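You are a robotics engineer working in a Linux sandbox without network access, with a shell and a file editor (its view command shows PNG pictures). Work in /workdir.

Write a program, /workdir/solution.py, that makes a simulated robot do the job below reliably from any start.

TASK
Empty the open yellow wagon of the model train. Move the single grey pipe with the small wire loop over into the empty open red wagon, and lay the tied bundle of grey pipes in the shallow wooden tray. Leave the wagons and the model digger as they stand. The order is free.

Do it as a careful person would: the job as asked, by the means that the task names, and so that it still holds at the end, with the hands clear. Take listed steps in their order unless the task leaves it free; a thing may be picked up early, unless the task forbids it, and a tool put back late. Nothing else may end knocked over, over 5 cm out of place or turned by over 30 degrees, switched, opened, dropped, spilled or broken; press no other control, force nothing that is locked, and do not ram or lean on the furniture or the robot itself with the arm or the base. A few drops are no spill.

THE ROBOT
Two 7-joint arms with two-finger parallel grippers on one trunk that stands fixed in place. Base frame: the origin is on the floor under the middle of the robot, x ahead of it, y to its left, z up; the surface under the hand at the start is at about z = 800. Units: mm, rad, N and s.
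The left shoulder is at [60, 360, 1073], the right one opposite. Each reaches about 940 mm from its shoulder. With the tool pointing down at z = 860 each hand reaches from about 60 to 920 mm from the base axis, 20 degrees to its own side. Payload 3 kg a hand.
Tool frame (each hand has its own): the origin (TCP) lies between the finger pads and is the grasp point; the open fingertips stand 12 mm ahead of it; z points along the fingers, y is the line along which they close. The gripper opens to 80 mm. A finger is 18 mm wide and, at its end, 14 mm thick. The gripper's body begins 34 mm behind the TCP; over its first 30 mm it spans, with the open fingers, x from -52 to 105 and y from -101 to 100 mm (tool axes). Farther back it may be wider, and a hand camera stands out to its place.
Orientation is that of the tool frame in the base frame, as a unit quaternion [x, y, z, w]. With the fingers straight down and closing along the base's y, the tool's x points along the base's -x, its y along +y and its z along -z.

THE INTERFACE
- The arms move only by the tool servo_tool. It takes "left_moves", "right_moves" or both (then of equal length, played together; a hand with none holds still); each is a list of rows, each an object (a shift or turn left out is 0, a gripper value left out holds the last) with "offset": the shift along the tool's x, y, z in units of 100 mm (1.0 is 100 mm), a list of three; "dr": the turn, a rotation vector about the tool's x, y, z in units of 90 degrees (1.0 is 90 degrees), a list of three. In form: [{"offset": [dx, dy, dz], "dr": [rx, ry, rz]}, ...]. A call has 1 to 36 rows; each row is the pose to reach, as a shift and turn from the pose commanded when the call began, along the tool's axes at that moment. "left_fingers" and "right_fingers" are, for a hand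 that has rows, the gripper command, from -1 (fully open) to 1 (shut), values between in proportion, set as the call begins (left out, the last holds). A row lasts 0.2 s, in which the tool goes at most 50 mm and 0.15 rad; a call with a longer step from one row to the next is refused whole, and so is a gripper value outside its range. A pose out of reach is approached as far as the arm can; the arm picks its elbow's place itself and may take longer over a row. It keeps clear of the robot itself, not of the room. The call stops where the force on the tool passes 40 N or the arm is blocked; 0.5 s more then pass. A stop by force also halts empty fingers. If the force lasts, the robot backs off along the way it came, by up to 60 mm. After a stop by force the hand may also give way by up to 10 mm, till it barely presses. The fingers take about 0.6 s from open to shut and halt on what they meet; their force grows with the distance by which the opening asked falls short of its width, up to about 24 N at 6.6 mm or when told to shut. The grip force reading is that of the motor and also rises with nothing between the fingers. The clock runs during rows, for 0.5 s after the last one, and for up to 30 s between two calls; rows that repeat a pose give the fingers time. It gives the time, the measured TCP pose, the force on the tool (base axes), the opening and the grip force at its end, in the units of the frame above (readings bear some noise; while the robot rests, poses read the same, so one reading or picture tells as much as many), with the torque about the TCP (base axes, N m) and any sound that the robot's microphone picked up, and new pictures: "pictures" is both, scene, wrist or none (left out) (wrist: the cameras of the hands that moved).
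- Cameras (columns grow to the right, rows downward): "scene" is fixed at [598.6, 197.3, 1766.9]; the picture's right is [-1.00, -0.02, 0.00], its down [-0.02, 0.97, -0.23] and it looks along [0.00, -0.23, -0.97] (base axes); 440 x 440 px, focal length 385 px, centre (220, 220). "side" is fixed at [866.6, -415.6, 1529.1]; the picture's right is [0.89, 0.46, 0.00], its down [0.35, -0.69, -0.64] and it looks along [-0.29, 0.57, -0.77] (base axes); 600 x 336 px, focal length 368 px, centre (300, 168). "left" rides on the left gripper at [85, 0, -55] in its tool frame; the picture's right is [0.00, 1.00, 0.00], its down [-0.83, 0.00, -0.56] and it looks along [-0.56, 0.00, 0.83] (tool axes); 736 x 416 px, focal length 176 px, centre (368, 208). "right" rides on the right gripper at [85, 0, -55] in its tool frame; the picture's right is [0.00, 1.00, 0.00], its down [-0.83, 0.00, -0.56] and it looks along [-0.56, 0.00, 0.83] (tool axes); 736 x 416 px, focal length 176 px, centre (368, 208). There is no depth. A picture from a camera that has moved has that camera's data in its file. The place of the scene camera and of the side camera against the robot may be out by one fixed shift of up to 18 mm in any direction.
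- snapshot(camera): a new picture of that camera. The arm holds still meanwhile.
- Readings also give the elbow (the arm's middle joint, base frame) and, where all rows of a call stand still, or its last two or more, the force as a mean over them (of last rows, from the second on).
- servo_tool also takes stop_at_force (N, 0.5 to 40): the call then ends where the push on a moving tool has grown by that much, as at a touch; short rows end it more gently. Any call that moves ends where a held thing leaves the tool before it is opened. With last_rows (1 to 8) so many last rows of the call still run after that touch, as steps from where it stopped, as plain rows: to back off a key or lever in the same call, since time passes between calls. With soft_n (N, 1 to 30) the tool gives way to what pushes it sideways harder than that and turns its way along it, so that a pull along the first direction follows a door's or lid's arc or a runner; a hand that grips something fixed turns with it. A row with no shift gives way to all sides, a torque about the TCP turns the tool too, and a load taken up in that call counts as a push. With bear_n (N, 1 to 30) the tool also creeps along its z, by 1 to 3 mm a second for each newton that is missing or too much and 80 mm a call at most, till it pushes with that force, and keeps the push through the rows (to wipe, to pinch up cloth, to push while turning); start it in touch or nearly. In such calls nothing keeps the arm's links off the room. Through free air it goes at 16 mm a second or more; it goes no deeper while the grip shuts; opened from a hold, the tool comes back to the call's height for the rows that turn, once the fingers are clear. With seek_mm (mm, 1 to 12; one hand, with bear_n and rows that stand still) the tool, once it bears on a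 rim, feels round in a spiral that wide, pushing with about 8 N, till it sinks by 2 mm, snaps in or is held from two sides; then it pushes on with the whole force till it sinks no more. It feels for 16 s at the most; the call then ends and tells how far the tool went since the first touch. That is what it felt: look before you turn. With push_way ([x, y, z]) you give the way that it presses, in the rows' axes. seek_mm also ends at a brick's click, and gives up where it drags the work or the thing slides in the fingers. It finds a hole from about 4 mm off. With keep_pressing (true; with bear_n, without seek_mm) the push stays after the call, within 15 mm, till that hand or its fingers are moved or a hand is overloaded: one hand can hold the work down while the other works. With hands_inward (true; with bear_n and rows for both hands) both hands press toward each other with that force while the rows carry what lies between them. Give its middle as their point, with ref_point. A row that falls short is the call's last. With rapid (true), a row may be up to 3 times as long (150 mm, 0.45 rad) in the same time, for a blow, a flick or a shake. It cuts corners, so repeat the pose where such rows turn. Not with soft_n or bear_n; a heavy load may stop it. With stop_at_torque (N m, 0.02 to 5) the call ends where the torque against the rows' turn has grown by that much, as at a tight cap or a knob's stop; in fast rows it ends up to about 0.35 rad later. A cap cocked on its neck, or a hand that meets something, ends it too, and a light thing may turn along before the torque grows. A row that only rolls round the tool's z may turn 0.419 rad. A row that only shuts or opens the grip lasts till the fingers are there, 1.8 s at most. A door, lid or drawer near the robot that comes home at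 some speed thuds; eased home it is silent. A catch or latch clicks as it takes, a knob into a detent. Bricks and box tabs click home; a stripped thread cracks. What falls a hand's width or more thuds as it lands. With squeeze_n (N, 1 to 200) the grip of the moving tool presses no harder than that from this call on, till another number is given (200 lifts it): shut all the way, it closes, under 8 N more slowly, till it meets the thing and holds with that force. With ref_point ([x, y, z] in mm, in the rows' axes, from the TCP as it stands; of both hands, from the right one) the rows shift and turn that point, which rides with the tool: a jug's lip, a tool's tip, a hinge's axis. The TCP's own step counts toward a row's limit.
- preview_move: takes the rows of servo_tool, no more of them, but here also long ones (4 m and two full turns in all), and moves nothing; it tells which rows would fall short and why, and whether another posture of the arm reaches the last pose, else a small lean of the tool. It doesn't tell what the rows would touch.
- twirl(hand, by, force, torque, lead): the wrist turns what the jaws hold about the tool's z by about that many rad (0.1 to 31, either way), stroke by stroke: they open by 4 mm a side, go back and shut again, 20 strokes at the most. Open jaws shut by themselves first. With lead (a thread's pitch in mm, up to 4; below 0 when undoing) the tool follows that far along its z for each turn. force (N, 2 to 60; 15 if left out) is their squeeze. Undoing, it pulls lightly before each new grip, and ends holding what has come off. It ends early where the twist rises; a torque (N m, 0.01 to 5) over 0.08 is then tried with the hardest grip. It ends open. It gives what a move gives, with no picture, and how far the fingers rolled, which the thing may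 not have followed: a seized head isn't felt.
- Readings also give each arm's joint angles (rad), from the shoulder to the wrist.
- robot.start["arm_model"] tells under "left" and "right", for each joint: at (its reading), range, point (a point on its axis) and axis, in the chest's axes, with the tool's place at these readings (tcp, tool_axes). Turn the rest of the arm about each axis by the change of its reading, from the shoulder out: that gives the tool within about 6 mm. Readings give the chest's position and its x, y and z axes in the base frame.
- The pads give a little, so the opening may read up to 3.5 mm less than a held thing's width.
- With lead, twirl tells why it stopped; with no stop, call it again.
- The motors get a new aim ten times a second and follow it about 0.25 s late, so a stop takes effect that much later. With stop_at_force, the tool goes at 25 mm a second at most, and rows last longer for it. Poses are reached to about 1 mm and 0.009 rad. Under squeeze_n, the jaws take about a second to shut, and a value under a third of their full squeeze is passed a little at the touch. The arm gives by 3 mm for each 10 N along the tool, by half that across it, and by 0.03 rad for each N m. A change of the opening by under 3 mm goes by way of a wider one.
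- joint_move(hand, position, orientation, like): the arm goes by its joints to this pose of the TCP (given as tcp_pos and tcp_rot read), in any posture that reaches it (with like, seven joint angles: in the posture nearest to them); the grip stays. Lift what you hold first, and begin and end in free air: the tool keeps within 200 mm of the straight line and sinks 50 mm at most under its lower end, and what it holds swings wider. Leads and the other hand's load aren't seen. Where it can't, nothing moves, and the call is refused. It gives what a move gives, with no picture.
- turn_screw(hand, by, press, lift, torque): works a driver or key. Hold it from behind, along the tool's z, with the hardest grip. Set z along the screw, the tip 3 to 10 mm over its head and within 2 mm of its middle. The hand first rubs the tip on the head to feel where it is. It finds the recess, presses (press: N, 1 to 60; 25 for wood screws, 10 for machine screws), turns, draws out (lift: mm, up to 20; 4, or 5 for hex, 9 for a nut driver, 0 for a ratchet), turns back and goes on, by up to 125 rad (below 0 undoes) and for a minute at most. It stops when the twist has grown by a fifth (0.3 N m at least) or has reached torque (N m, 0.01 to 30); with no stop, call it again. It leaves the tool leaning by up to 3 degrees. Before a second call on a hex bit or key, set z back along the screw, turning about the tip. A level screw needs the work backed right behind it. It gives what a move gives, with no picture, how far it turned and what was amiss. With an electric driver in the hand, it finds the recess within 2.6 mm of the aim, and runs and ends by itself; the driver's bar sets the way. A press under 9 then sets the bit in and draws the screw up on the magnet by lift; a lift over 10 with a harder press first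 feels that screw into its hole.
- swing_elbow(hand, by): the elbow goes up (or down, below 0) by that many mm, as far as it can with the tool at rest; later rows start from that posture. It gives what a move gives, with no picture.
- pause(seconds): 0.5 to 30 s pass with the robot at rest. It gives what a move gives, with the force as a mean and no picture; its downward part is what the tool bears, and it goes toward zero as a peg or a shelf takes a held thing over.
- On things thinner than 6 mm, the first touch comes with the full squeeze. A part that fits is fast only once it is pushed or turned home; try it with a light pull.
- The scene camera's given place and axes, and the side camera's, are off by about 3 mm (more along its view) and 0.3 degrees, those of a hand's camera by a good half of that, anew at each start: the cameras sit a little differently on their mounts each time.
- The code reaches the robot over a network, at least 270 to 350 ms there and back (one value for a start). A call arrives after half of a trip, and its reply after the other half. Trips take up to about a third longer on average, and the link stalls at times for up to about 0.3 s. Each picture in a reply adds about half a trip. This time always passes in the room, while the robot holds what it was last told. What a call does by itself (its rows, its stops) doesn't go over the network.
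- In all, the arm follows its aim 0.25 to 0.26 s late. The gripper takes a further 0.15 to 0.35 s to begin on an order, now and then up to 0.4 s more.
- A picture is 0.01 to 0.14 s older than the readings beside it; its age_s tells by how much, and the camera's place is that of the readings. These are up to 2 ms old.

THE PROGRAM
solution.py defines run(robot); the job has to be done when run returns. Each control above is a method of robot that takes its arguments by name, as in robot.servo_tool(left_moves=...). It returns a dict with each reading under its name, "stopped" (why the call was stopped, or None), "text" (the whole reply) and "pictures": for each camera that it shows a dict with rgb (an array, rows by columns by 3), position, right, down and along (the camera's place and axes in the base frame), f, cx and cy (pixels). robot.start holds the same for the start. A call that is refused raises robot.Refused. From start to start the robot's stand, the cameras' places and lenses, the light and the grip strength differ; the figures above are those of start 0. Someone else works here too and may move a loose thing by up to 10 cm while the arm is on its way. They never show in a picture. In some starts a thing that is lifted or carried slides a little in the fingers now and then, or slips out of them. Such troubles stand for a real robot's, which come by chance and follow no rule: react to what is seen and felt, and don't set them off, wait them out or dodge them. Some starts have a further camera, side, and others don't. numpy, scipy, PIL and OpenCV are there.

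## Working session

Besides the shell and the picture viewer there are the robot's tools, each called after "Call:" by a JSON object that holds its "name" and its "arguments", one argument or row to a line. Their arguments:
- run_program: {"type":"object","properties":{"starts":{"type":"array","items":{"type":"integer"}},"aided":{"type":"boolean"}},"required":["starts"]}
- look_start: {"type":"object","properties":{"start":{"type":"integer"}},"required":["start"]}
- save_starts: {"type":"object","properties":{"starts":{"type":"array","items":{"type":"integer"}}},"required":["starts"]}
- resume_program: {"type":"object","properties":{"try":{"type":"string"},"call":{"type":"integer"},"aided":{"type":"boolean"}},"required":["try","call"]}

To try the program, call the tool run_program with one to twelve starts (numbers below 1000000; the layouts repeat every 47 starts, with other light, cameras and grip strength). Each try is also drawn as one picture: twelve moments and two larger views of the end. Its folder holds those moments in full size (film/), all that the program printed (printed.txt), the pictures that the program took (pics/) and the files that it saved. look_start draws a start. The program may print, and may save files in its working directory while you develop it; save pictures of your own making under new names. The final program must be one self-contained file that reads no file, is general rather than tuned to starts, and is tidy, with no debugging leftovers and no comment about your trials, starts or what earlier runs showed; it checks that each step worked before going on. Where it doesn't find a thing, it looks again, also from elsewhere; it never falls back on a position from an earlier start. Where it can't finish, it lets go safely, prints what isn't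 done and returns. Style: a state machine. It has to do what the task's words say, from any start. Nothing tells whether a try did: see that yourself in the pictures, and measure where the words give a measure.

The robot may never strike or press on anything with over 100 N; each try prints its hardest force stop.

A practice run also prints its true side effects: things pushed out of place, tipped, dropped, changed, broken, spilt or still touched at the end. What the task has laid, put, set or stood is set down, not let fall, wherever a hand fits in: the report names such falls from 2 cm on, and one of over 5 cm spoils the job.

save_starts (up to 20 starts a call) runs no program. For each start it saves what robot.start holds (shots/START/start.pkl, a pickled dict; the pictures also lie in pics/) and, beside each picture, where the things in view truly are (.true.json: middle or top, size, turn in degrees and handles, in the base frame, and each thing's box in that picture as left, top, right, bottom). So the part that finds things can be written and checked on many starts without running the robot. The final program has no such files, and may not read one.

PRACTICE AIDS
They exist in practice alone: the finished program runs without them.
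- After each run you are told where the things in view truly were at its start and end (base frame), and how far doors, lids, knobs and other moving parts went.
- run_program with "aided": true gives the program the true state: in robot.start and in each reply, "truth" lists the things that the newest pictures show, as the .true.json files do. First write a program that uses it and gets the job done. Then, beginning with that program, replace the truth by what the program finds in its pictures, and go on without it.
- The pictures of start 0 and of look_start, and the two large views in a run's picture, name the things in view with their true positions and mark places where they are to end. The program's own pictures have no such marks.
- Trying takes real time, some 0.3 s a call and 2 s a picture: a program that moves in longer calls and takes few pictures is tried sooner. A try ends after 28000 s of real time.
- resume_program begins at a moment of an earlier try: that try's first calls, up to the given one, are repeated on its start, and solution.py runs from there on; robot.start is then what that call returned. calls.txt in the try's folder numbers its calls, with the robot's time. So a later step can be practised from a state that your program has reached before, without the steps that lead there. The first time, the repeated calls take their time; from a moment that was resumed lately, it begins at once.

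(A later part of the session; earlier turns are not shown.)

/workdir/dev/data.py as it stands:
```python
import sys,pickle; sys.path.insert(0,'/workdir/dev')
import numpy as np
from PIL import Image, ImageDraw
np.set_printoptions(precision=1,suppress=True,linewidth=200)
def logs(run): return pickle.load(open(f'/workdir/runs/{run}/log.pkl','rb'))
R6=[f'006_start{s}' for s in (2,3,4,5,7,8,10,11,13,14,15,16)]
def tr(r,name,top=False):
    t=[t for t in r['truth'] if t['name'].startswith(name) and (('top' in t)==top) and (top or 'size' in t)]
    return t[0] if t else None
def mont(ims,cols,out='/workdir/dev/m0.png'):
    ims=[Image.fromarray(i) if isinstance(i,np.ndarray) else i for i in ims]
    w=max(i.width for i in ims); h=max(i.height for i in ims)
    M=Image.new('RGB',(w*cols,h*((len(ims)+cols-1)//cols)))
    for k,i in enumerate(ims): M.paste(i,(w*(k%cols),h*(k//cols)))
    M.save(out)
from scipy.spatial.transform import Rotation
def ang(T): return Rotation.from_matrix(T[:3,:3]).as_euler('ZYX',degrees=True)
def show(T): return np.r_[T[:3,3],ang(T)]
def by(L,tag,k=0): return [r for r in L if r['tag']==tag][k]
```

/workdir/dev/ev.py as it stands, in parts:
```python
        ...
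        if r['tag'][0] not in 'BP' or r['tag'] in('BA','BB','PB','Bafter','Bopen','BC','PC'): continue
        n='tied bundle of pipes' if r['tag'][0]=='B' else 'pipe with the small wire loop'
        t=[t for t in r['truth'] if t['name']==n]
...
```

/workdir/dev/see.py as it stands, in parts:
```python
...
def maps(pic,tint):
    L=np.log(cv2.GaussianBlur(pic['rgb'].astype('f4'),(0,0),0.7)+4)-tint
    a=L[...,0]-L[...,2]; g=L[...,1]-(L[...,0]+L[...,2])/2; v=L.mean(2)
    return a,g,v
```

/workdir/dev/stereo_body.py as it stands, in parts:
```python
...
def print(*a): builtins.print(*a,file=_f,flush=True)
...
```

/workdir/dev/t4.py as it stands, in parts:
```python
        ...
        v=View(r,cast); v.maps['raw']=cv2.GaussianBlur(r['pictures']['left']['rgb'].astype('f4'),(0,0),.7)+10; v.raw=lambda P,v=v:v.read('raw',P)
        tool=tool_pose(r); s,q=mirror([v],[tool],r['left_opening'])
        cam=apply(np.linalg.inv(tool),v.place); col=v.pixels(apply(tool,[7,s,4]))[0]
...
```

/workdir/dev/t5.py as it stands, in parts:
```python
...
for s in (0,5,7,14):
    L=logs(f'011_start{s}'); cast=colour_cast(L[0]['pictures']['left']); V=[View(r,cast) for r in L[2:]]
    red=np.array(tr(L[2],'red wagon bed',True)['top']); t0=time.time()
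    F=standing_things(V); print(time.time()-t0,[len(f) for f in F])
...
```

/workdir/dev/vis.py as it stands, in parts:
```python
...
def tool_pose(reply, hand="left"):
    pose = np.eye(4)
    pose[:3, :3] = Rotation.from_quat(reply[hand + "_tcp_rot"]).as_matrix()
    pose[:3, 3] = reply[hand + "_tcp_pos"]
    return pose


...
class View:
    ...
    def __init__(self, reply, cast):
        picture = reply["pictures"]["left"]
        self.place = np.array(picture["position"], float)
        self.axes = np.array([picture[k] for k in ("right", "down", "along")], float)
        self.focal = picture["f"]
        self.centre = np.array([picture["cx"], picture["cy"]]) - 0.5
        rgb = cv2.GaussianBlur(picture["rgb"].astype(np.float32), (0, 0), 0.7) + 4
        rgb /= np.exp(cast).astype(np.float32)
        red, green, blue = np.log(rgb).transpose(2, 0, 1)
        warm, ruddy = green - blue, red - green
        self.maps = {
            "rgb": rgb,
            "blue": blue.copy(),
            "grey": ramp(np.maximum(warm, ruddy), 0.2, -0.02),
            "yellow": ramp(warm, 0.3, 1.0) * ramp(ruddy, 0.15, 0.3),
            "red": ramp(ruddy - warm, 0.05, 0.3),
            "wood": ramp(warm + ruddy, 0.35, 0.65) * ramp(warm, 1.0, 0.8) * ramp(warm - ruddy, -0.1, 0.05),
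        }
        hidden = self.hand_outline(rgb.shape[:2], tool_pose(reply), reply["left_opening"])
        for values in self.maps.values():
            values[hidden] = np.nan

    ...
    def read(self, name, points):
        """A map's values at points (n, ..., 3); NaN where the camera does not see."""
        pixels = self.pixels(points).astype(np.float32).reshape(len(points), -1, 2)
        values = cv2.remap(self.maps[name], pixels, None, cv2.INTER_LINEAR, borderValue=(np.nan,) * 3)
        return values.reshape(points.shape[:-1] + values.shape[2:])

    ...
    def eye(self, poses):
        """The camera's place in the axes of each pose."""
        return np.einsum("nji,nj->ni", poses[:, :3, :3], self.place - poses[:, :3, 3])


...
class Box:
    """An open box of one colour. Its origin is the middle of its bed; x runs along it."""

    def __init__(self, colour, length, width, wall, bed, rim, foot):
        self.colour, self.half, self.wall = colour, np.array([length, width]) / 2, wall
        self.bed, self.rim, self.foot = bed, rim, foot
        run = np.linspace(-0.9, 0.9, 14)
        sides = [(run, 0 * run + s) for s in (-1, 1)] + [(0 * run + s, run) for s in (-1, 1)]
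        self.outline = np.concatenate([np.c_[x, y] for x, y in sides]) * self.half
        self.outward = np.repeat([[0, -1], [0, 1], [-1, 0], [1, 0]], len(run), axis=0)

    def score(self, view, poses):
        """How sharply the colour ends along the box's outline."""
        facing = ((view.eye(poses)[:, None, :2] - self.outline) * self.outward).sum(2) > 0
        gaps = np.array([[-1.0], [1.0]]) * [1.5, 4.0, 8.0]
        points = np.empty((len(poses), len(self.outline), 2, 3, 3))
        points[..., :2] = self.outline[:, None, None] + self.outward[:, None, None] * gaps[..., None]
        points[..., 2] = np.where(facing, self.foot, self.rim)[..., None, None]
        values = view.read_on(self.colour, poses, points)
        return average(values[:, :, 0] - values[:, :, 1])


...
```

View /workdir/dev/m0.png

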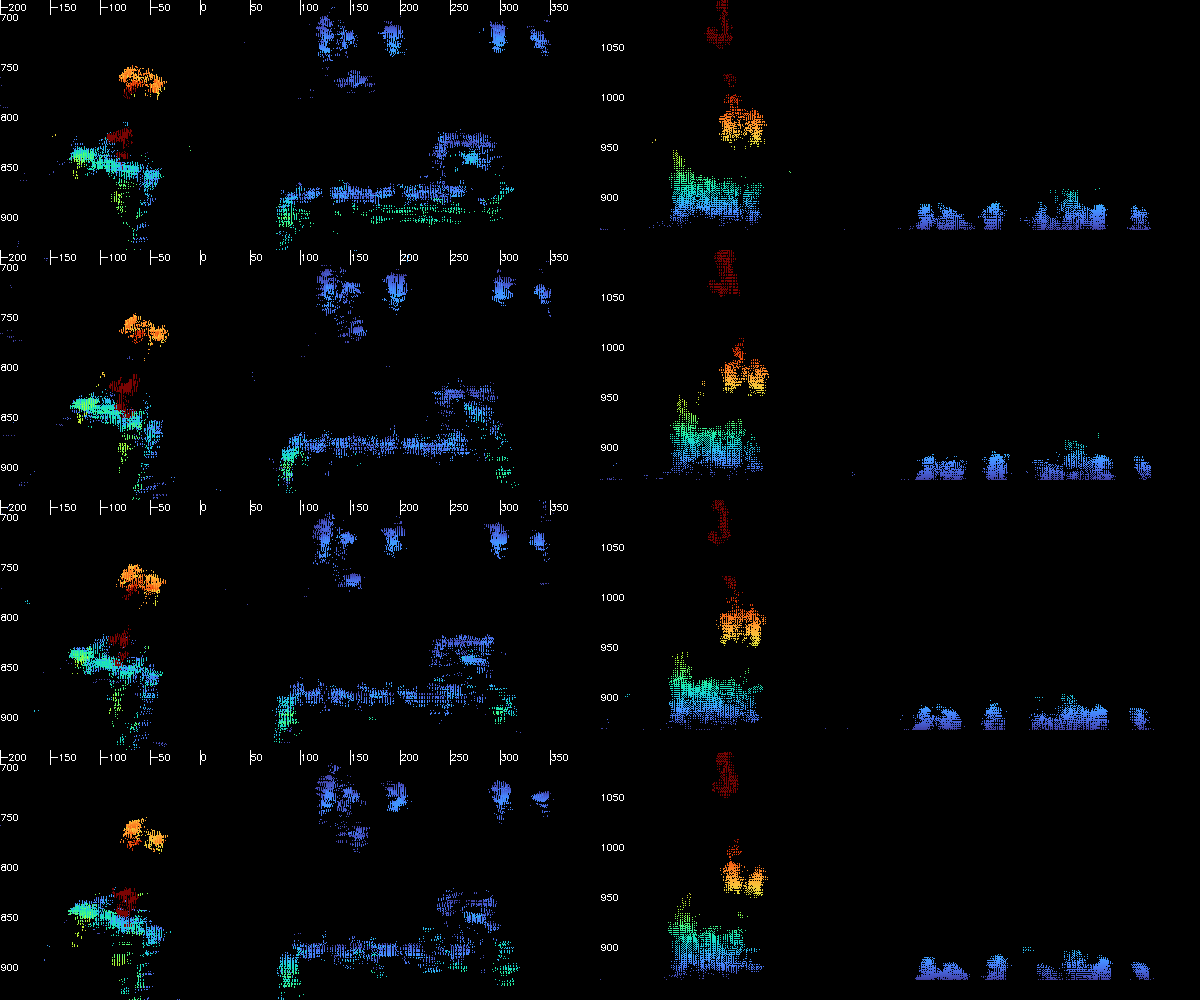

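```bash
cd /workdir/dev; cat > p1.py <<'E'
"""Empty the yellow wagon: the tied bundle goes into the tray, the looped pipe into the red wagon.

The left hand does the work and looks with its own camera. Wagons, tray, pipe and bundle are found
by fitting their shapes to the pictures; whatever else stands near the track is measured by stereo
and kept clear of. Lengths are in mm, angles in degrees, poses are 4 x 4 matrices in the base frame.
"""
import itertools

import cv2
import numpy as np
from numpy.linalg import inv, norm
from scipy.spatial import cKDTree
from scipy.spatial.transform import Rotation

TABLE = 800.0
RADIUS = 10.0
SOCKET = 11.5


# ---------------------------------------------------------------- geometry

def frame(origin=(0, 0, 0), yaw=0.0, pitch=0.0, roll=0.0):
    pose = np.eye(4)
    pose[:3, :3] = Rotation.from_euler("ZYX", [yaw, pitch, roll], degrees=True).as_matrix()
    pose[:3, 3] = origin
    return pose


def angles(pose):
    """Yaw, pitch and roll."""
    return Rotation.from_matrix(pose[:3, :3]).as_euler("ZYX", degrees=True)


def apply(pose, points):
    return np.asarray(points, float) @ pose[:3, :3].T + pose[:3, 3]


def shifted(pose, by):
    return frame(by) @ pose


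def between(start, end, step, turn=7.0):
    """Even steps from one pose to another, the last of them being the end."""
    twist = Rotation.from_matrix(start[:3, :3].T @ end[:3, :3]).as_rotvec()
    shift = end[:3, 3] - start[:3, 3]
    count = int(max(norm(shift) / step, np.degrees(norm(twist)) / turn)) + 1
    poses = []
    for part in np.arange(1, count + 1) / count:
        pose = shifted(start, shift * part)
        pose[:3, :3] = start[:3, :3] @ Rotation.from_rotvec(twist * part).as_matrix()
        poses.append(pose)
    return poses


def hand_down(point, heading, lean=0.0):
    """The tool pointing down, its camera on the side of the heading, leaning to that side."""
    return frame(point, heading, lean, 180)


def toward_camera(pose):
    """A long thing's pose with x turned to the end on which the left hand carries its camera easily."""
    return pose if (angles(pose)[0] - 45) % 360 < 180 else pose @ frame(yaw=180)


def level(pose):
    return frame(pose[:3, 3], angles(pose)[0])


def grid(xs, ys, zs):
    return np.array(list(itertools.product(xs, ys, zs)), float)


def unit(vectors):
    return vectors / np.maximum(norm(vectors, axis=-1, keepdims=True), 1e-9)


def ramp(values, zero, one):
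    return np.clip((values - zero) / (one - zero), 0, 1)


def tool_pose(reply, hand="left"):
    pose = frame(reply[hand + "_tcp_pos"])
    pose[:3, :3] = Rotation.from_quat(reply[hand + "_tcp_rot"]).as_matrix()
    return pose


# ---------------------------------------------------------------- pictures

class View:
    """A picture of the left hand's camera, as colour maps that can be read at points in space."""

    def __init__(self, reply, calibration=None):
        picture = reply["pictures"]["left"]
        self.tool, self.opening = tool_pose(reply), reply["left_opening"]
        self.place = np.array(picture["position"], float)
        self.axes = np.array([picture[name] for name in ("right", "down", "along")], float)
        self.focal = picture["f"]
        self.centre = np.array([picture["cx"], picture["cy"]]) - 0.5
        rgb = cv2.GaussianBlur(picture["rgb"].astype(np.float32), (0, 0), 0.7) + 4
        self.maps = {"rgb": rgb}
        self.calibration = cast, column = calibration or (self.colour_cast(), self.finger_column())
        pads = apply(self.tool, (7, 0, 4))
        error = (self.pixels(pads)[0] - column) * ((pads - self.place) @ self.axes[2]) / self.focal
        self.place += self.axes[0] * error
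        rgb /= cast
        red, green, blue = np.log(rgb).transpose(2, 0, 1)
        warm, ruddy = green - blue, red - green
        self.maps.update(
            blue=blue.copy(),
            grey=ramp(np.maximum(warm, ruddy), 0.2, -0.02),
            yellow=ramp(warm, 0.3, 1.0) * ramp(ruddy, 0.15, 0.3),
            red=ramp(ruddy - warm, 0.05, 0.3),
            wood=ramp(warm + ruddy, 0.35, 0.65) * ramp(warm, 1.0, 0.8) * ramp(warm - ruddy, -0.1, 0.05))
        hidden = self.hand_outline(rgb.shape[:2])
        for values in self.maps.values():
            values[hidden] = np.nan

    def colour_cast(self):
        """Read off the hand's white body along the picture's lower edge."""
        body = self.maps["rgb"][-45:-5, 150:-150].reshape(-1, 3)
        logs = np.log(body[body.max(1) <= np.median(body.max(1))])
        return np.exp(np.median(logs - logs.mean(1, keepdims=True), axis=0))

    def finger_column(self):
        """The column about which the two fingers mirror; it shows how the camera sits on its mount."""
        pad = grid([7], np.arange(-4, 20, 0.25) + self.opening / 2, range(-8, 16)).reshape(-1, 24, 3)
        offsets = np.arange(-8, 8.1, 0.25)
        points = np.array([[pad * [1, side, 1] + [0, offset, 0] for side in (-1, 1)] for offset in offsets])
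        edges = np.abs(np.diff(np.log(self.read("rgb", apply(self.tool, points)) + 6), axis=2)).mean(-1)
        edges = edges.reshape(len(offsets), 2, -1)
        edges = unit(edges - edges.mean(-1, keepdims=True))
        offset = offsets[(edges[:, 0] * edges[:, 1]).sum(-1).argmax()]
        return self.pixels(apply(self.tool, (7, offset, 4)))[0]

    def hand_outline(self, shape):
        pad = grid((-8, 7), (1, 14), (12, -5))
        shank = np.r_[grid((-8, 7), (8, 14), (0,)), grid((-10, 11), (13, 27), (-34,))]
        parts = [(part + [0, self.opening / 2, 0]) * [1, side, 1] for part in (pad, shank) for side in (-1, 1)]
        mask = np.zeros(shape, np.uint8)
        for part in parts:
            hull = cv2.convexHull(self.pixels(apply(self.tool, part)).round().astype(np.int32))
            cv2.fillConvexPoly(mask, hull, 1)
        mask[int(self.pixels(apply(self.tool, (16, 0, -34)))[1]):] = 1
        return cv2.dilate(mask, np.ones((3, 3), np.uint8)) > 0

    def pixels(self, points):
        seen = (points - self.place) @ self.axes.T
        return seen[..., :2] * (self.focal / np.maximum(seen[..., 2:], 1.0)) + self.centre

    def read(self, name, points):
        """A map's values at points (n, ..., 3); NaN where the camera does not see."""
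        pixels = self.pixels(points).astype(np.float32).reshape(len(points), -1, 2)
        values = cv2.remap(self.maps[name], pixels, None, cv2.INTER_LINEAR, borderValue=(np.nan,) * 3)
        return values.reshape(points.shape[:-1] + values.shape[2:])

    def read_on(self, name, poses, points):
        """The same for points (n or 1, ..., 3) that are given in the axes of n poses."""
        placed = points.reshape(len(points), -1, 3) @ poses[:, :3, :3].transpose(0, 2, 1) + poses[:, None, :3, 3]
        return self.read(name, placed.reshape((len(poses),) + points.shape[1:]))

    def eye(self, poses):
        """The camera's place in the axes of each pose."""
        return np.einsum("nji,nj->ni", poses[:, :3, :3], self.place - poses[:, :3, 3])


# ---------------------------------------------------------------- shapes

class Box:
    """An open box of one colour. Its origin is the middle of its bed; x runs along it."""

    def __init__(self, name, colour, size, wall, bed, rim, foot):
        self.name, self.colour, self.size = name, colour, np.array(size, float)
        self.inside = self.size / 2 - wall
        self.bed, self.rim, self.foot = bed, rim, foot
        run = np.linspace(-0.9, 0.9, 14)
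        sides = [(run, 0 * run + s) for s in (-1, 1)] + [(0 * run + s, run) for s in (-1, 1)]
        self.outline = np.concatenate([np.c_[x, y] for x, y in sides]) * self.size / 2
        self.outward = np.repeat([[0, -1], [0, 1], [-1, 0], [1, 0]], len(run), axis=0)
        (length, width), (x, y) = self.size / 2, self.inside
        self.walls = np.r_[grid(np.arange(-length, length, 4), (-width, -y, y, width), (rim, rim - 8)),
                           grid((-length, -x, x, length), np.arange(-width, width, 4), (rim, rim - 8))]
        self.floor = grid(np.arange(-x, x, 7), np.arange(-y, y, 7), (0,))

    def score(self, view, poses):
        """How sharply the colour ends along the box's outline."""
        facing = ((view.eye(poses)[:, None, :2] - self.outline) * self.outward).sum(2) > 0
        gaps = np.array([[-1.0], [1.0]]) * [1.5, 4.0, 8.0]
        points = np.empty((len(poses), len(self.outline), 2, 3, 3))
        points[..., :2] = self.outline[:, None, None] + self.outward[:, None, None] * gaps[..., None]
        points[..., 2] = np.where(facing, self.foot, self.rim)[..., None, None]
        values = view.read_on(self.colour, poses, points)
        return np.nan_to_num(values[:, :, 0] - values[:, :, 1]).mean((1, 2))


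class Pipe:
    """The single pipe. Its origin is the middle of its axis; x runs to the socket with the loop."""

    name, colour = "looped pipe", "grey"
    size = np.array([200.0, 20.0])
    centres = np.zeros((1, 2))
    stations = np.linspace(-97, 72, 20)
    rest = frame((0, 0, 10.5), pitch=-0.6)
    opening = 30
    seen = 0.5

    def __init__(self):
        turns = np.radians(np.arange(0, 360, 30))
        self.radial = np.tile(np.c_[0 * turns, np.sin(turns), np.cos(turns)], (2, 1))
        self.facing = np.repeat([[-1.0, 0, 0], [1.0, 0, 0]], len(turns), axis=0)
        self.rims = self.size[0] / 2 * self.facing + self.radial * np.repeat([[RADIUS], [SOCKET]], len(turns), axis=0)
        self.skins = [grid(np.linspace(-0.5, 0.5, 29) * self.size[0], [y], [z])[:, None] + RADIUS * self.radial[:12]
                      for y, z in self.centres]
        self.skin = np.reshape(self.skins, (-1, 3))

    def score(self, view, poses):
        eye = view.eye(poses)
        return 0.75 * edge_evidence(view, poses, *self.sides(eye)) + 0.25 * edge_evidence(view, poses, *self.ends(eye))

    def sides(self, eye):
        """The lines along which each pipe turns away from the eye: points, outward, outline, visible."""
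        to_eye = eye[:, None, 1:] - self.centres
        sine = np.minimum(RADIUS / norm(to_eye, axis=-1, keepdims=True), 1)[:, :, None]
        toward = unit(to_eye)[:, :, None]
        normal = sine * toward + np.sqrt(1 - sine ** 2) * toward[..., ::-1] * [[-1, 1], [1, -1]]
        limb = (self.centres[:, None] + RADIUS * normal).reshape(len(eye), -1, 2)
        ray, others = unit(limb - eye[:, None, 1:])[:, :, None], self.centres - limb[:, :, None]
        crossed = np.abs(others[..., 0] * ray[..., 1] - others[..., 1] * ray[..., 0]) < RADIUS - 0.5
        covered = (crossed & ((others * ray).sum(-1) < 0)).any(-1)
        points = np.zeros(limb.shape[:2] + (len(self.stations), 3))
        outward = np.zeros_like(points)
        points[..., 0], points[..., 1:] = self.stations, limb[:, :, None]
        outward[..., 1:] = normal.reshape(len(eye), -1, 1, 2)
        flags = [np.repeat(flag, len(self.stations), axis=1) for flag in (~crossed.any(-1), ~covered)]
        return [points.reshape(len(eye), -1, 3), outward.reshape(len(eye), -1, 3)] + flags

    def ends(self, eye):
        """The same for the arcs that close the outline at both ends."""
        sight = eye[:, None] - self.rims
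        outline = ((sight * self.radial).sum(-1) > 0) != ((sight * self.facing).sum(-1) > 0)
        outward = unit(np.cross(np.cross(self.radial, self.facing), sight))
        outward *= np.sign((outward * (self.radial + self.facing)).sum(-1, keepdims=True))
        return np.broadcast_to(self.rims, sight.shape), outward, outline, outline

    def loop_roll(self, views, pose):
        """The roll about x at which the loop's two white wires show best, and how well they show."""
        rolls = np.arange(-150, 151, 6)
        trials = list(itertools.product(rolls, range(84, 93, 2), (-1, 0, 1)))
        poses = np.array([pose @ frame((along, aside, 0), roll=roll) for roll, along, aside in trials])
        tip, feet = np.array([0, 0, 28.5]), np.array([[0, -11.0, 5], [0, 11.0, 5]])
        wires = tip + (feet - tip)[:, None] * np.linspace(0.02, 0.65, 9)[:, None]
        total = 0
        for view in views:
            sight = wires - view.eye(poses)[:, None, None]
            across = unit(np.cross((feet - tip)[:, None], sight)) * norm(sight, axis=-1, keepdims=True) / view.focal
            blue = view.read_on("blue", poses, wires[:, :, None] + across[:, :, :, None] * [[0], [-2], [2]])
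            total = total + np.nan_to_num(np.clip(blue[..., 0] - blue[..., 1:].max(-1), 0, 0.3)).mean((1, 2))
        shown = total.reshape(len(rolls), -1).max(1) / len(views)
        return rolls[shown.argmax()], shown


class Bundle(Pipe):
    """Three pipes under two white ties. Its origin is the middle of the top pipe's axis."""

    name = "tied bundle"
    size = np.array([208.0, 43.0])
    centres = np.array([[0, 0], [-11.5, -18.5], [11.5, -18.5]])
    stations = np.array([-92, -80, -55, -35, -15, 5, 25, 50, 62, 74])
    rest = frame((0, 0, 30), pitch=-1.2)
    opening = 36
    seen = 0.7

    def __init__(self):
        super().__init__()
        turns = np.radians(np.arange(-150, 211, 30))
        normals = np.c_[np.sin(turns), np.cos(turns)]
        hull = self.centres[(normals @ self.centres.T).argmax(1)] + (RADIUS + 1) * normals
        run = np.r_[0, np.cumsum(norm(np.diff(hull, axis=0), axis=1))]
        even = np.linspace(0, run[-1], 30, endpoint=False)
        self.ring = np.c_[np.interp(even, run, hull[:, 0]), np.interp(even, run, hull[:, 1])]
        self.ring_normals = (np.roll(self.ring, -1, 0) - np.roll(self.ring, 1, 0))[:, ::-1] * [-1, 1]
        self.ties = np.zeros((1, len(self.ring), 2, 3, 3))
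        self.ties[..., 0] = np.array([[-66.5], [37.0]]) + [0, -6, 6]
        self.ties[..., 1:] = self.ring[:, None, None]

    def score(self, view, poses):
        facing = ((view.eye(poses)[:, None, 1:] - self.ring) * self.ring_normals).sum(-1) > 0
        blue = view.read_on("blue", poses, self.ties)
        white = np.nan_to_num(np.clip(blue[..., 0] - blue[..., 1:].max(-1), 0, 1)).mean(-1)
        return super().score(view, poses) + 0.6 * (white * facing).sum(1) / np.maximum(facing.sum(1), 1)


def edge_evidence(view, poses, points, outward, outline, visible):
    """How well a grey thing's edges show: a step in colour, with grey inside and less grey outside."""
    pixel = norm(points - view.eye(poses)[:, None], axis=-1, keepdims=True) / view.focal
    rgb = view.read_on("rgb", poses, points[:, :, None] + (outward * pixel)[:, :, None] * [[-1], [1]])
    step = np.nan_to_num(norm(rgb[:, :, 0] - rgb[:, :, 1], axis=-1) / (rgb.mean((2, 3)) + 15))
    gaps = np.array([[-1.5], [-4.0], [-7.5], [1.5], [4.0], [7.5]])
    grey = view.read_on("grey", poses, points[:, :, None] + outward[:, :, None] * gaps)
    contrast = np.nan_to_num(grey[..., :3] - grey[..., 3:]).mean(-1)
    evidence = 0.4 * np.log1p(3 * step) * np.nan_to_num(grey[..., 1]) * visible + contrast * outline
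    return evidence.sum(1) / np.maximum(visible.sum(1), 1)


YELLOW = Box("yellow wagon", "yellow", (250, 94), wall=4, bed=52, rim=11, foot=-13)
RED = Box("red wagon", "red", (250, 94), wall=4, bed=52, rim=11, foot=-13)
TRAY = Box("wooden tray", "wood", (250, 124), wall=6, bed=3, rim=17, foot=-3)
PIPE, BUNDLE = Pipe(), Bundle()


# ---------------------------------------------------------------- finding things

def refine(model, views, pose, spread, rounds=16, count=120):
    """Shift and turn a shape (spread: along, then about its x, y, z) till it fits best: score, pose."""
    random = np.random.default_rng(0)
    mean, cover = np.zeros(6), np.eye(6)
    for _ in range(rounds):
        steps = random.multivariate_normal(mean, cover, count)
        steps[0] = mean
        moves = np.tile(np.eye(4), (count, 1, 1))
        moves[:, :3, 3] = (steps * spread)[:, :3]
        moves[:, :3, :3] = Rotation.from_rotvec((steps * spread)[:, 3:], degrees=True).as_matrix()
        poses = pose @ moves
        scores = np.mean([model.score(view, poses) for view in views], axis=0)
        best = np.argsort(-scores)[:count // 7]
        cover = 0.5 * cover + 0.5 * (steps[best] - mean).T @ (steps[best] - mean) / len(best)
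        mean = steps[best].mean(0)
    return scores[best[0]], poses[best[0]]


def likely_places(model, views, height, centre, reach, count, cell=4.0):
    """Where on a level plane a patch of a shape's colour and size stands out most: x, y and yaw."""
    run = np.arange(-reach - 140, reach + 141, cell)
    plane = np.dstack(np.meshgrid(centre[0] + run, centre[1] + run) + [np.full((len(run),) * 2, height)])
    colour = np.ma.masked_invalid([view.read(model.colour, plane) for view in views]).mean(0)
    colour = colour.filled(0.5 if model.colour == "grey" else 0).astype(np.float32)
    x, y = np.meshgrid(*[np.arange(-140, 141, cell)] * 2)
    yaws, answers = np.arange(-90, 90, 5), []
    for yaw in np.radians(yaws):
        beyond = np.maximum(np.abs(x * np.cos(yaw) + y * np.sin(yaw)) - model.size[0] / 2,
                            np.abs(y * np.cos(yaw) - x * np.sin(yaw)) - model.size[1] / 2)
        inner, outer = (beyond < 0) & (beyond > -24), (beyond > 2) & (beyond < 14)
        answers.append(cv2.filter2D(colour, -1, inner / inner.sum() - outer / outer.sum()))
    answer = np.where(norm(plane[..., :2] - centre[:2], axis=-1) <= reach, np.max(answers, axis=0), -1)
    places = []
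    for _ in range(count):
        best = np.unravel_index(answer.argmax(), answer.shape)
        places.append((*plane[best][:2], yaws[np.argmax([a[best] for a in answers])]))
        answer[norm(plane - plane[best], axis=-1) < 35] = -1
    return places


def find_box(box, views, centre, reach, count):
    """Fits of a box round a point, the best first."""
    bed = TABLE + box.bed
    fits = [refine(box, views, frame((x, y, bed), yaw), (6, 6, 0, 0, 0, 2.5))
            for x, y, yaw in likely_places(box, views, bed + box.rim / 2, centre, reach, count)]
    return sorted(fits, key=lambda fit: -fit[0])


def find_load(model, views, centre, reach, count):
    """Fits of the pipe or the bundle round a point, on the table, on a wagon or between the two; the best first."""
    fits = []
    for ground in TABLE + np.array([3, 30, 55]):
        top = ground + model.rest[2, 3]
        for x, y, yaw in likely_places(model, views, (ground + RADIUS + top) / 2, centre, reach, count):
            fits += [refine(model, views, frame((x, y, top), yaw + flip), (8, 7, 8, 8, 3, 3), rounds=9)
                     for flip in (0, 180)]
    fits.sort(key=lambda fit: -fit[0])
    fits = [refine(model, views, pose, (6, 3, 5, 8, 2.5, 1.5)) for _, pose in fits[:3 * count]]
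    return sorted(fits, key=lambda fit: -fit[0])


def standing_things(views):
    """Points on whatever stands above the wagons' rims, from a row of pictures matched with their neighbours."""
    depths = 1 / np.linspace(1 / 170, 1 / 560, 90)
    rows, columns = np.mgrid[120:350, 168:568]
    clouds = []
    for before, middle, after in zip(views, views[1:], views[2:]):
        rays = np.dstack([(np.dstack([columns, rows]) - middle.centre) / middle.focal, np.ones(rows.shape)])
        rays = rays @ middle.axes
        own = np.log(middle.maps["rgb"][rows, columns])
        costs = np.empty((2, len(depths)) + rows.shape, np.float32)
        for (side, other), (k, depth) in itertools.product(enumerate((before, after)), enumerate(depths)):
            unlike = np.abs(np.log(other.read("rgb", middle.place + rays * depth)) - own).mean(2)
            costs[side, k] = cv2.blur(np.fmin(unlike, 0.4), (5, 5))
        cost = costs.mean(0)
        best = cost.argmin(0)
        rival = np.where(np.abs(np.arange(len(depths))[:, None, None] - best) > 5, cost, 1).min(0)
        sure = (np.ptp(costs.argmin(1), axis=0) <= 4) & (cost.min(0) < 0.9 * rival - 0.006)
        sure &= (best > 0) & (best < len(depths) - 1)
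        cloud = (middle.place + rays * depths[best][..., None])[sure]
        clouds.append(cloud[cloud[:, 2] > TABLE + 68])
    points = np.concatenate(clouds)
    points = points[sum(cKDTree(cloud).query(points)[0] < 5 for cloud in clouds) >= 2]
    points = points[cKDTree(points).query_ball_point(points, 8, return_length=True) >= 20]
    return np.unique((points / 4).round(), axis=0) * 4
E
cat > t6.py <<'E'
from data import *
from p1 import *
import time
for run in R6:
    L=logs(run); cal=View(L[0]).calibration; V=lambda *t:[View(by(L,x),cal) for x in t]
    red=np.array(tr(by(L,'S2'),'red wagon bed',True)['top']); tray=np.array(tr(L[0],'pipe tray',True)['top']); yel=red+[0,303.5,0]
    S=V('S0'); out=run[9:].ljust(3); t0=time.time()
    for m,c in ((YELLOW,yel),(RED,red),(TRAY,tray)):
        F=find_box(m,S,np.array([550,100]),480,4); s,T=F[0]; o=[f for f,U in F if norm(U[:3,3]-T[:3,3])>60]
        out+=f" {(T[:2,3]-c[:2]).round()} {s:.2f}/{max(o+[0]):.2f}"
    for i,r in enumerate(L):
        if r['tag'] in('BB','PB'):
            m,n,dz=(BUNDLE,'tied',9.5) if r['tag']=='BB' else (PIPE,'pipe with',-9)
            t=tr(r,n); c=np.array(t['centre'])+[0,0,dz]
            F=find_load(m,[View(L[i-1],cal),View(r,cal)],c+[20,30,0],150,2); s,T=F[0]; o=[f for f,U in F if norm(U[:3,3]-T[:3,3])>45]
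            out+=f"\n     {r['tag']} {show(T)-[*c,t['yaw'],0,0]} tilt {t['tilt']} {s:.2f}/{max(o+[0]):.2f}"
            if m is PIPE:
                ro,sh=PIPE.loop_roll([View(L[i-1],cal),View(r,cal)],frame(T[:3,3],*angles(T)[:2])); out+=f" roll {ro} {sh.max():.3f} {np.median(sh):.3f}"
    print(out,f'{time.time()-t0:.1f}s')
E
python3 t6.py
```

```text
Traceback (most recent call last):
  File "/workdir/dev/t6.py", line 9, in <module>
    F=find_box(m,S,np.array([550,100]),480,4); s,T=F[0]; o=[f for f,U in F if norm(U[:3,3]-T[:3,3])>60]
  File "/workdir/dev/p1.py", line 356, in find_box
    for x, y, yaw in likely_places(box, views, bed + box.rim / 2, centre, reach, count)]
                     ~~~~~~~~~~~~~^^^^^^^^^^^^^^^^^^^^^^^^^^^^^^^^^^^^^^^^^^^^^^^^^^^^^
  File "/workdir/dev/p1.py", line 333, in likely_places
    plane = np.dstack(np.meshgrid(centre[0] + run, centre[1] + run) + [np.full((len(run),) * 2, height)])
                      ~~~~~~~~~~~~~~~~~~~~~~~~~~~~~~~~~~~~~~~~~~~~~~^~~~~~~~~~~~~~~~~~~~~~~~~~~~~~~~~~~~
TypeError: can only concatenate tuple (not "list") to tuple
```

```bash
cd /workdir/dev; python3 - <<'E'
s=open('p1.py').read()
s=s.replace("np.dstack(np.meshgrid(centre[0] + run, centre[1] + run) + [np.full((len(run),) * 2, height)])","np.dstack([*np.meshgrid(centre[0] + run, centre[1] + run), np.full((len(run),) * 2, height)])")
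open('p1.py','w').write(s)
E
python3 t6.py
```

```text
2   [-1. -5.] 0.54/0.26 [-3. -1.] 0.64/0.18 [0. 2.] 0.74/0.00
     BB [-0.6  0.2  0.8 -0.2 -1.4 -1.7] tilt 0 1.28/0.00
     PB [-0.2 -0.2 -4.2 -0.1 -1.5 -7.7] tilt 0 1.01/0.00 roll 6 0.087 0.020 8.4s
3   [-2. -4.] 0.45/0.26 [-4. -1.] 0.57/0.20 [0. 1.] 0.75/0.00
     BB [-0.3  0.4  1.1  0.1 -1.7 -1.1] tilt 0 1.23/0.00
     PB [  0.3  -1.2  -2.7   0.3  -1.2 -19.5] tilt 0 1.10/0.00 roll 6 0.070 0.017 8.0s
4   [-4. -0.] 0.50/0.25 [-7. -3.] 0.58/0.00 [-2. -0.] 0.76/0.29
     BB [-0.1  4.8  3.4 -0.  -1.7 -0.3] tilt 0 1.27/0.00
     PB [  0.3   3.4  -0.5  -0.   -0.8 -19.3] tilt 0 1.12/0.00 roll 0 0.097 0.021 7.9s
5   [-1. -2.] 0.55/0.26 [-2. -1.] 0.61/0.19 [-0.  1.] 0.80/0.00
     BB [-0.1  2.9  1.6  0.1 -1.5 -0.8] tilt 0 1.24/0.00
     PB [ 0.2  1.4 -2.8  0.3 -0.7 -7.2] tilt 0 1.11/0.00 roll 0 0.092 0.022 8.0s
7   [-10.   0.] 0.40/0.24 [-8.  1.] 0.62/0.00 [-2.  1.] 0.74/0.00
     BB [ 0.2  0.8  1.3  0.2 -1.  -1.8] tilt 0 1.26/0.00
     BB [-0.6  0.1  5.9 -0.  -2.6 -7.3] tilt 125 1.04/0.00 10.3s
8   [-5. -4.] 0.56/0.25 [-4. -1.] 0.68/0.17 [-3.  2.] 0.75/0.00
     BB [-0.6  1.9  0.9 -0.1 -1.7 -0.4] tilt 0 1.28/0.00
     PB [ -0.1   0.9  -2.8  -0.5  -0.8 -15.5] tilt 0 1.17/0.00 roll 0 0.086 0.020
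     PB [ -8.2   0.3   4.1   0.2  -0.6 -11.5] tilt 72 1.16/0.00 roll -66 0.199 0.029 11.8s
10  [-2.  1.] 0.47/0.25 [-3. -3.] 0.57/0.00 [-3. -2.] 0.75/0.31
     BB [-0.3  2.6  2.6  0.3 -1.4 -1.1] tilt 0 1.30/0.00
     PB [  0.4   1.   -1.3  -0.2  -0.6 -17. ] tilt 0 1.17/0.00 roll 0 0.090 0.025
     PB [  0.3   0.6  -1.3   0.6  -5.1 -19. ] tilt 4 1.17/0.00 roll 120 0.118 0.036 13.0s
11  [ 1. -2.] 0.56/0.25 [-1.  0.] 0.69/0.20 [2. 2.] 0.77/0.29
     BB [ 0.4  0.4  2.8 -0.  -1.3 -0.9] tilt 0 1.30/0.00
     PB [ 0.9 -1.1 -0.7  0.2 -0.3 -6.4] tilt 0 1.14/0.00 roll 0 0.088 0.028 8.6s
13  [-5. -0.] 0.40/0.28 [-5. -3.] 0.54/0.00 [-1. -2.] 0.80/0.00
     BB [ 0.4  1.2  4.1 -0.  -1.5 -1.5] tilt 0 1.25/0.00
     PB [  1.   -0.1   0.4  -0.7  -0.4 -13.1] tilt 0 1.15/0.00 roll 0 0.081 0.017
     PB [ 0.8  0.3  0.5  0.3 -1.1 17.9] tilt 0 1.12/0.00 roll 6 0.090 0.017 12.2s
14  [-3. -4.] 0.50/0.25 [-2.  2.] 0.72/0.29 [6. 3.] 0.72/0.00
     BB [-0.3 -3.1 -3.2  0.1 -1.3 -0.9] tilt 0 1.22/0.00
     BB [-0.6 -3.9 -2.5 -0.4 -2.2 -2.4] tilt 0 0.88/0.59 12.5s
15  [-5. -2.] 0.46/0.27 [-7.  1.] 0.61/0.21 [-3.  2.] 0.75/0.00
     BB [ 0.1  4.6  2.7  0.2 -1.  -1.2] tilt 0 1.31/0.00
     PB [ 0.7  3.1 -1.  -0.4 -0.4 -4.4] tilt 0 1.16/0.00 roll 6 0.077 0.022 8.4s
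16  [-2. -2.] 0.50/0.25 [-4.  1.] 0.62/0.20 [-0.  2.] 0.76/0.31
     BB [-0.2  0.8  0.8  0.1 -1.1 -0.2] tilt 0 1.33/0.00
     PB [  0.3  -0.5  -3.3   0.2  -1.1 -19.9] tilt 0 1.13/0.00 roll 6 0.081 0.024
     PB [ -4.7   0.4  -1.9 180.2   2.8 -18. ] tilt 36 1.12/0.00 roll 42 0.026 0.012 11.7s
```

```bash
cd /workdir/dev; python3 - <<'E'
s=open('p1.py').read()
a=s.index("class Pipe:"); b=s.index("def edge_evidence")
s=s[:a]+'''class Load:
    """Parallel grey pipes with white wire or string round them.

    The origin is the middle of the top pipe's axis; x runs to the end with the sockets.
    """

    colour = "grey"

    def __init__(self, name, size, centres, ties, tie_radius, tie_weight, rest, opening, seen):
        self.name, self.size, self.centres = name, np.array(size, float), np.array(centres, float)
        self.tie_weight, self.rest, self.opening, self.seen = tie_weight, rest, opening, seen
        self.round = len(centres) == 1
        self.stations = [x for x in np.linspace(-95, 72, 40 // (1 + len(centres))) if np.abs(x - np.array(ties)).min() > 6]
        turns = np.radians(np.arange(0, 360, 30))
        circle = np.c_[0 * turns, np.sin(turns), np.cos(turns)]
        self.radial = np.tile(circle, (2, 1))
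        self.facing = np.repeat([[-1.0, 0, 0], [1.0, 0, 0]], len(circle), axis=0)
        self.rims = size[0] / 2 * self.facing + self.radial * np.repeat([[RADIUS], [SOCKET]], len(circle), axis=0)
        self.skins = np.array([(grid(np.linspace(-0.5, 0.5, 29) * size[0], [y], [z])[:, None] + RADIUS * circle)
                               for y, z in centres]).reshape(len(centres), -1, 3)
        normals = np.r_[circle, circle[:1]][:, 1:]
        hull = self.centres[(normals @ self.centres.T).argmax(1)] + tie_radius * normals
        run = np.r_[0, np.cumsum(norm(np.diff(hull, axis=0), axis=1))]
        even = np.linspace(0, run[-1], 30, endpoint=False)
        self.ring = np.c_[np.interp(even, run, hull[:, 0]), np.interp(even, run, hull[:, 1])]
        self.ring_normals = (np.roll(self.ring, -1, 0) - np.roll(self.ring, 1, 0))[:, ::-1] * [-1, 1]
        self.ties = np.zeros((1, len(self.ring), len(ties), 3, 3))
        self.ties[..., 0] = np.array(ties)[:, None] + [0, -6, 6]
        self.ties[..., 1:] = self.ring[:, None, None]

    def score(self, view, poses):
        eye = view.eye(poses)
        facing = ((eye[:, None, 1:] - self.ring) * self.ring_normals).sum(-1) > 0
        blue = view.read_on("blue", poses, self.ties)
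        white = np.nan_to_num(np.clip(blue[..., 0] - blue[..., 1:].max(-1), 0, 1)).mean(-1)
        return (0.75 * edge_evidence(view, poses, *self.sides(eye)) + 0.25 * edge_evidence(view, poses, *self.ends(eye))
                + self.tie_weight * (white * facing).sum(1) / np.maximum(facing.sum(1), 1))

'''+s[s.index("    def sides(self, eye):"):s.index("    def loop_roll")]+'''
'''+s[b:]
s=s.replace("PIPE, BUNDLE = Pipe(), Bundle()",'''PIPE = Load("looped pipe", (200, 20), [(0, 0)], ties=[88], tie_radius=12, tie_weight=0.3,
            rest=frame((0, 0, 10.5), pitch=-0.6), opening=30, seen=0.55)
BUNDLE = Load("tied bundle", (208, 43), [(0, 0), (-11.5, -18.5), (11.5, -18.5)], ties=[-66.5, 37], tie_radius=11,
              tie_weight=0.6, rest=frame((0, 0, 30), pitch=-1.2), opening=36, seen=0.7)''')
s=s.replace('''    fits = []
    for ground''','''    fits, roll = [], 0 if model.round else 8
    for ground''').replace("(8, 7, 8, 8, 3, 3)","(8, 7, 8, roll, 3, 3)").replace("(6, 3, 5, 8, 2.5, 1.5)","(6, 3, 5, roll, 2.5, 1.5)")
s=s.replace("def standing_things",'''def loop_roll(views, pose):
    """How far the pipe has rolled about its x from the loop standing up; 0 unless the wires clearly say otherwise."""
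    rolls = np.arange(-114, 115, 6)
    trials = itertools.product(rolls, range(84, 93, 2), (-1, 0, 1))
    poses = np.array([pose @ frame((along, aside, 0), roll=roll) for roll, along, aside in trials])
    tip, feet = np.array([0, 0, 28.5]), np.array([[0, -11.0, 5], [0, 11.0, 5]])
    wires = tip + (feet - tip)[:, None] * np.linspace(0.02, 0.65, 9)[:, None]
    white = 0
    for view in views:
        sight = wires - view.eye(poses)[:, None, None]
        across = unit(np.cross((feet - tip)[:, None], sight)) * norm(sight, axis=-1, keepdims=True) / view.focal
        blue = view.read_on("blue", poses, wires[:, :, :, None] + across[:, :, :, None] * [[0], [-2], [2]])
        white = white + np.nan_to_num(np.clip(blue[..., 0] - blue[..., 1:].max(-1), 0, 0.3)).mean(2) / len(views)
    shown = np.sqrt(white.prod(1)).reshape(len(rolls), -1).max(1)
    return rolls[shown.argmax()], shown.max(), shown[np.abs(rolls) <= 18].max(), shown[np.abs(rolls) > 40].max()


def standing_things''')
open('p1.py','w').write(s)
E
cat > t7.py <<'E'
from data import *
from p1 import *
def tp(r,m):
    t=tr(r,'tied' if m is BUNDLE else 'pipe with')
    if t is None: return None,None
    return frame(np.array(t['centre'])+[0,0,9.5 if m is BUNDLE else -9],t['yaw']),t['tilt']
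for run in R6+['010_start8']:
    L=logs(run); cal=View(logs('006_start'+run[9:])[0]).calibration; out=run[9:].ljust(3); o2='   '
    for i,r in enumerate(L):
        if r['tag'] in('PB','Pafter','end'):
            T0,tilt=tp(r,PIPE); V=[View(r,cal)]+([View(L[i-1],cal)] if r['tag']!='Pafter' else [])
            if T0 is None: continue
            if r['tag']=='Pafter': s,T=refine(PIPE,V,T0,(3,3,0,0,0,1))
            else: s,T=find_load(PIPE,V,T0[:3,3],120,1)[0]
            out+=f" {r['tag']}[{tilt}] {angles(T)[0]:.0f} {s:.2f} r%d %.3f u%.3f o%.3f"%loop_roll(V,T)
        if r['tag'] in('Plift','Pover','Blift','Bover') and r['left_opening']>10:
            m=PIPE if r['tag'][0]=='P' else BUNDLE; T0,tilt=tp(r,m); v=View(r,cal)
            if T0 is None: continue
            init=v.tool@frame((-72,0,6),0,0,0)@frame(yaw=180,roll=180) if m is BUNDLE and 0 else frame(v.tool[:3,3]+([0,-72,-5.5] if m is PIPE else [0,0,-5.5]),-90)
            s,T=refine(m,[v],init,(4,.7,7,0 if m.round else 3,3,.5)); o2+=f" {r['tag']}[{tilt}] {(show(T)-show(T0))[[1,2,4]]} {s:.2f}"
    print(out); print(o2)
E
python3 t7.py
```

```text
2   PB[0] -90 1.04 r-90 0.300 u0.275 o0.300 Pafter[0] -91 0.89 r36 0.280 u0.218 o0.277 end[0] -91 0.70 r-54 0.257 u0.218 o0.257
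    Blift[0] [-2.   2.  -3.4] 0.63 Bover[1] [-1.6  2.8 -2.7] 0.76 Plift[2] [-5.5 -2.8 -1.9] 0.99 Pover[2] [-18.3  -7.7   9.1] 0.81
3   PB[0] -90 1.13 r-48 0.296 u0.275 o0.296 Pafter[0] -91 1.00 r42 0.256 u0.203 o0.256 end[0] -91 0.77 r-60 0.269 u0.234 o0.269
    Blift[1] [ 0.4  3.9 -2.8] 0.64 Bover[0] [ 1.1 -0.1 -0.9] 0.78 Plift[0] [-8.5 -3.8 -2.2] 1.01 Pover[0] [-12.6  -4.7   8.4] 0.81
4   PB[0] -90 1.14 r-72 0.300 u0.294 o0.300 Pafter[0] -91 1.01 r36 0.290 u0.227 o0.270 end[0] -90 0.83 r-60 0.262 u0.216 o0.262
    Blift[1] [ 3.8  4.8 -1.3] 0.65 Bover[5] [ 4.6  3.7 -1.3] 0.83 Plift[1] [-1.6  0.1 -1.6] 1.03 Pover[5] [-33.   -4.1   7.7] 0.93
5   PB[0] -90 1.14 r-114 0.300 u0.291 o0.300 Pafter[36] -90 0.96 r-96 0.266 u0.230 o0.266 end[36] -90 0.75 r-108 0.230 u0.197 o0.230
    Blift[0] [ 4.2  4.9 -2.4] 0.64 Bover[0] [ 2.4  1.1 -1.1] 0.76 Plift[5] [-7.1 -5.1  3. ] 1.08 Pover[4] [-0.3 10.3 10.7] 1.12
7  
    Blift[0] [-2.4  2.3 -2.5] 0.61
8   PB[0] -91 1.21 r-54 0.290 u0.255 o0.290 PB[72] -89 1.20 r-90 0.294 u0.267 o0.294
    Blift[0] [ 1.   4.  -1.6] 0.64 Bover[0] [ 1.7  0.4 -1.5] 0.79
10  PB[0] -90 1.21 r-114 0.300 u0.299 o0.300 PB[4] -90 1.21 r-114 0.267 u0.195 o0.267
    Blift[1] [ 3.7  6.  -1.3] 0.67 Bover[0] [ 2.   2.6 -0.6] 0.74 Plift[0] [-2.1 -0.4 -0.9] 1.05
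11  PB[0] -90 1.16 r-54 0.298 u0.285 o0.298 Pafter[0] -90 1.03 r108 0.293 u0.252 o0.293 end[0] -90 0.85 r-54 0.268 u0.221 o0.268
    Blift[3] [ 1.6  3.7 -0.2] 0.61 Bover[3] [-1.2  2.7 -0.9] 0.78 Plift[2] [-6.4 -1.1 -1.7] 1.04 Pover[14] [-27.1  12.4   6. ] 1.08
13  PB[0] -90 1.17 r-66 0.300 u0.287 o0.300 PB[0] -93 1.16 r-108 0.300 u0.298 o0.300 Pafter[0] -91 0.98 r30 0.261 u0.223 o0.250 end[0] -90 0.80 r30 0.231 u0.208 o0.229
    Blift[0] [ 0.6  5.7 -1.2] 0.61 Bover[0] [ 0.5  2.2 -0.2] 0.79 Plift[0] [-3.6 -1.6  0.9] 0.92 Pover[0] [-20.5  -2.4   6.6] 0.77
14 
    Blift[0] [-5.2 -5.8  0.2] 0.62
15  PB[0] -90 1.20 r-108 0.300 u0.293 o0.300 Pafter[0] -90 1.00 r-90 0.282 u0.226 o0.282 end[0] -90 0.87 r-108 0.247 u0.214 o0.247
    Blift[0] [ 2.6  5.8 -2.4] 0.65 Bover[0] [4.3 1.7 0.3] 0.77 Plift[2] [-2.  -2.7 -0.9] 1.02 Pover[1] [-24.   12.6   7.4] 1.11
16  PB[0] -90 1.16 r-108 0.300 u0.298 o0.300 PB[36] -94 1.14 r-114 0.300 u0.293 o0.300
    Blift[0] [-1.8  1.3 -2.3] 0.63 Bover[0] [ 1.   0.1 -1.1] 0.77
8   Pafter[72] -91 1.11 r114 0.280 u0.225 o0.280 end[72] -91 0.83 r-102 0.257 u0.224 o0.257
    Plift[72] [-7.   3.2 -1.3] 1.05 Pover[72] [-4.9  4.1 -1.7] 0.77
```

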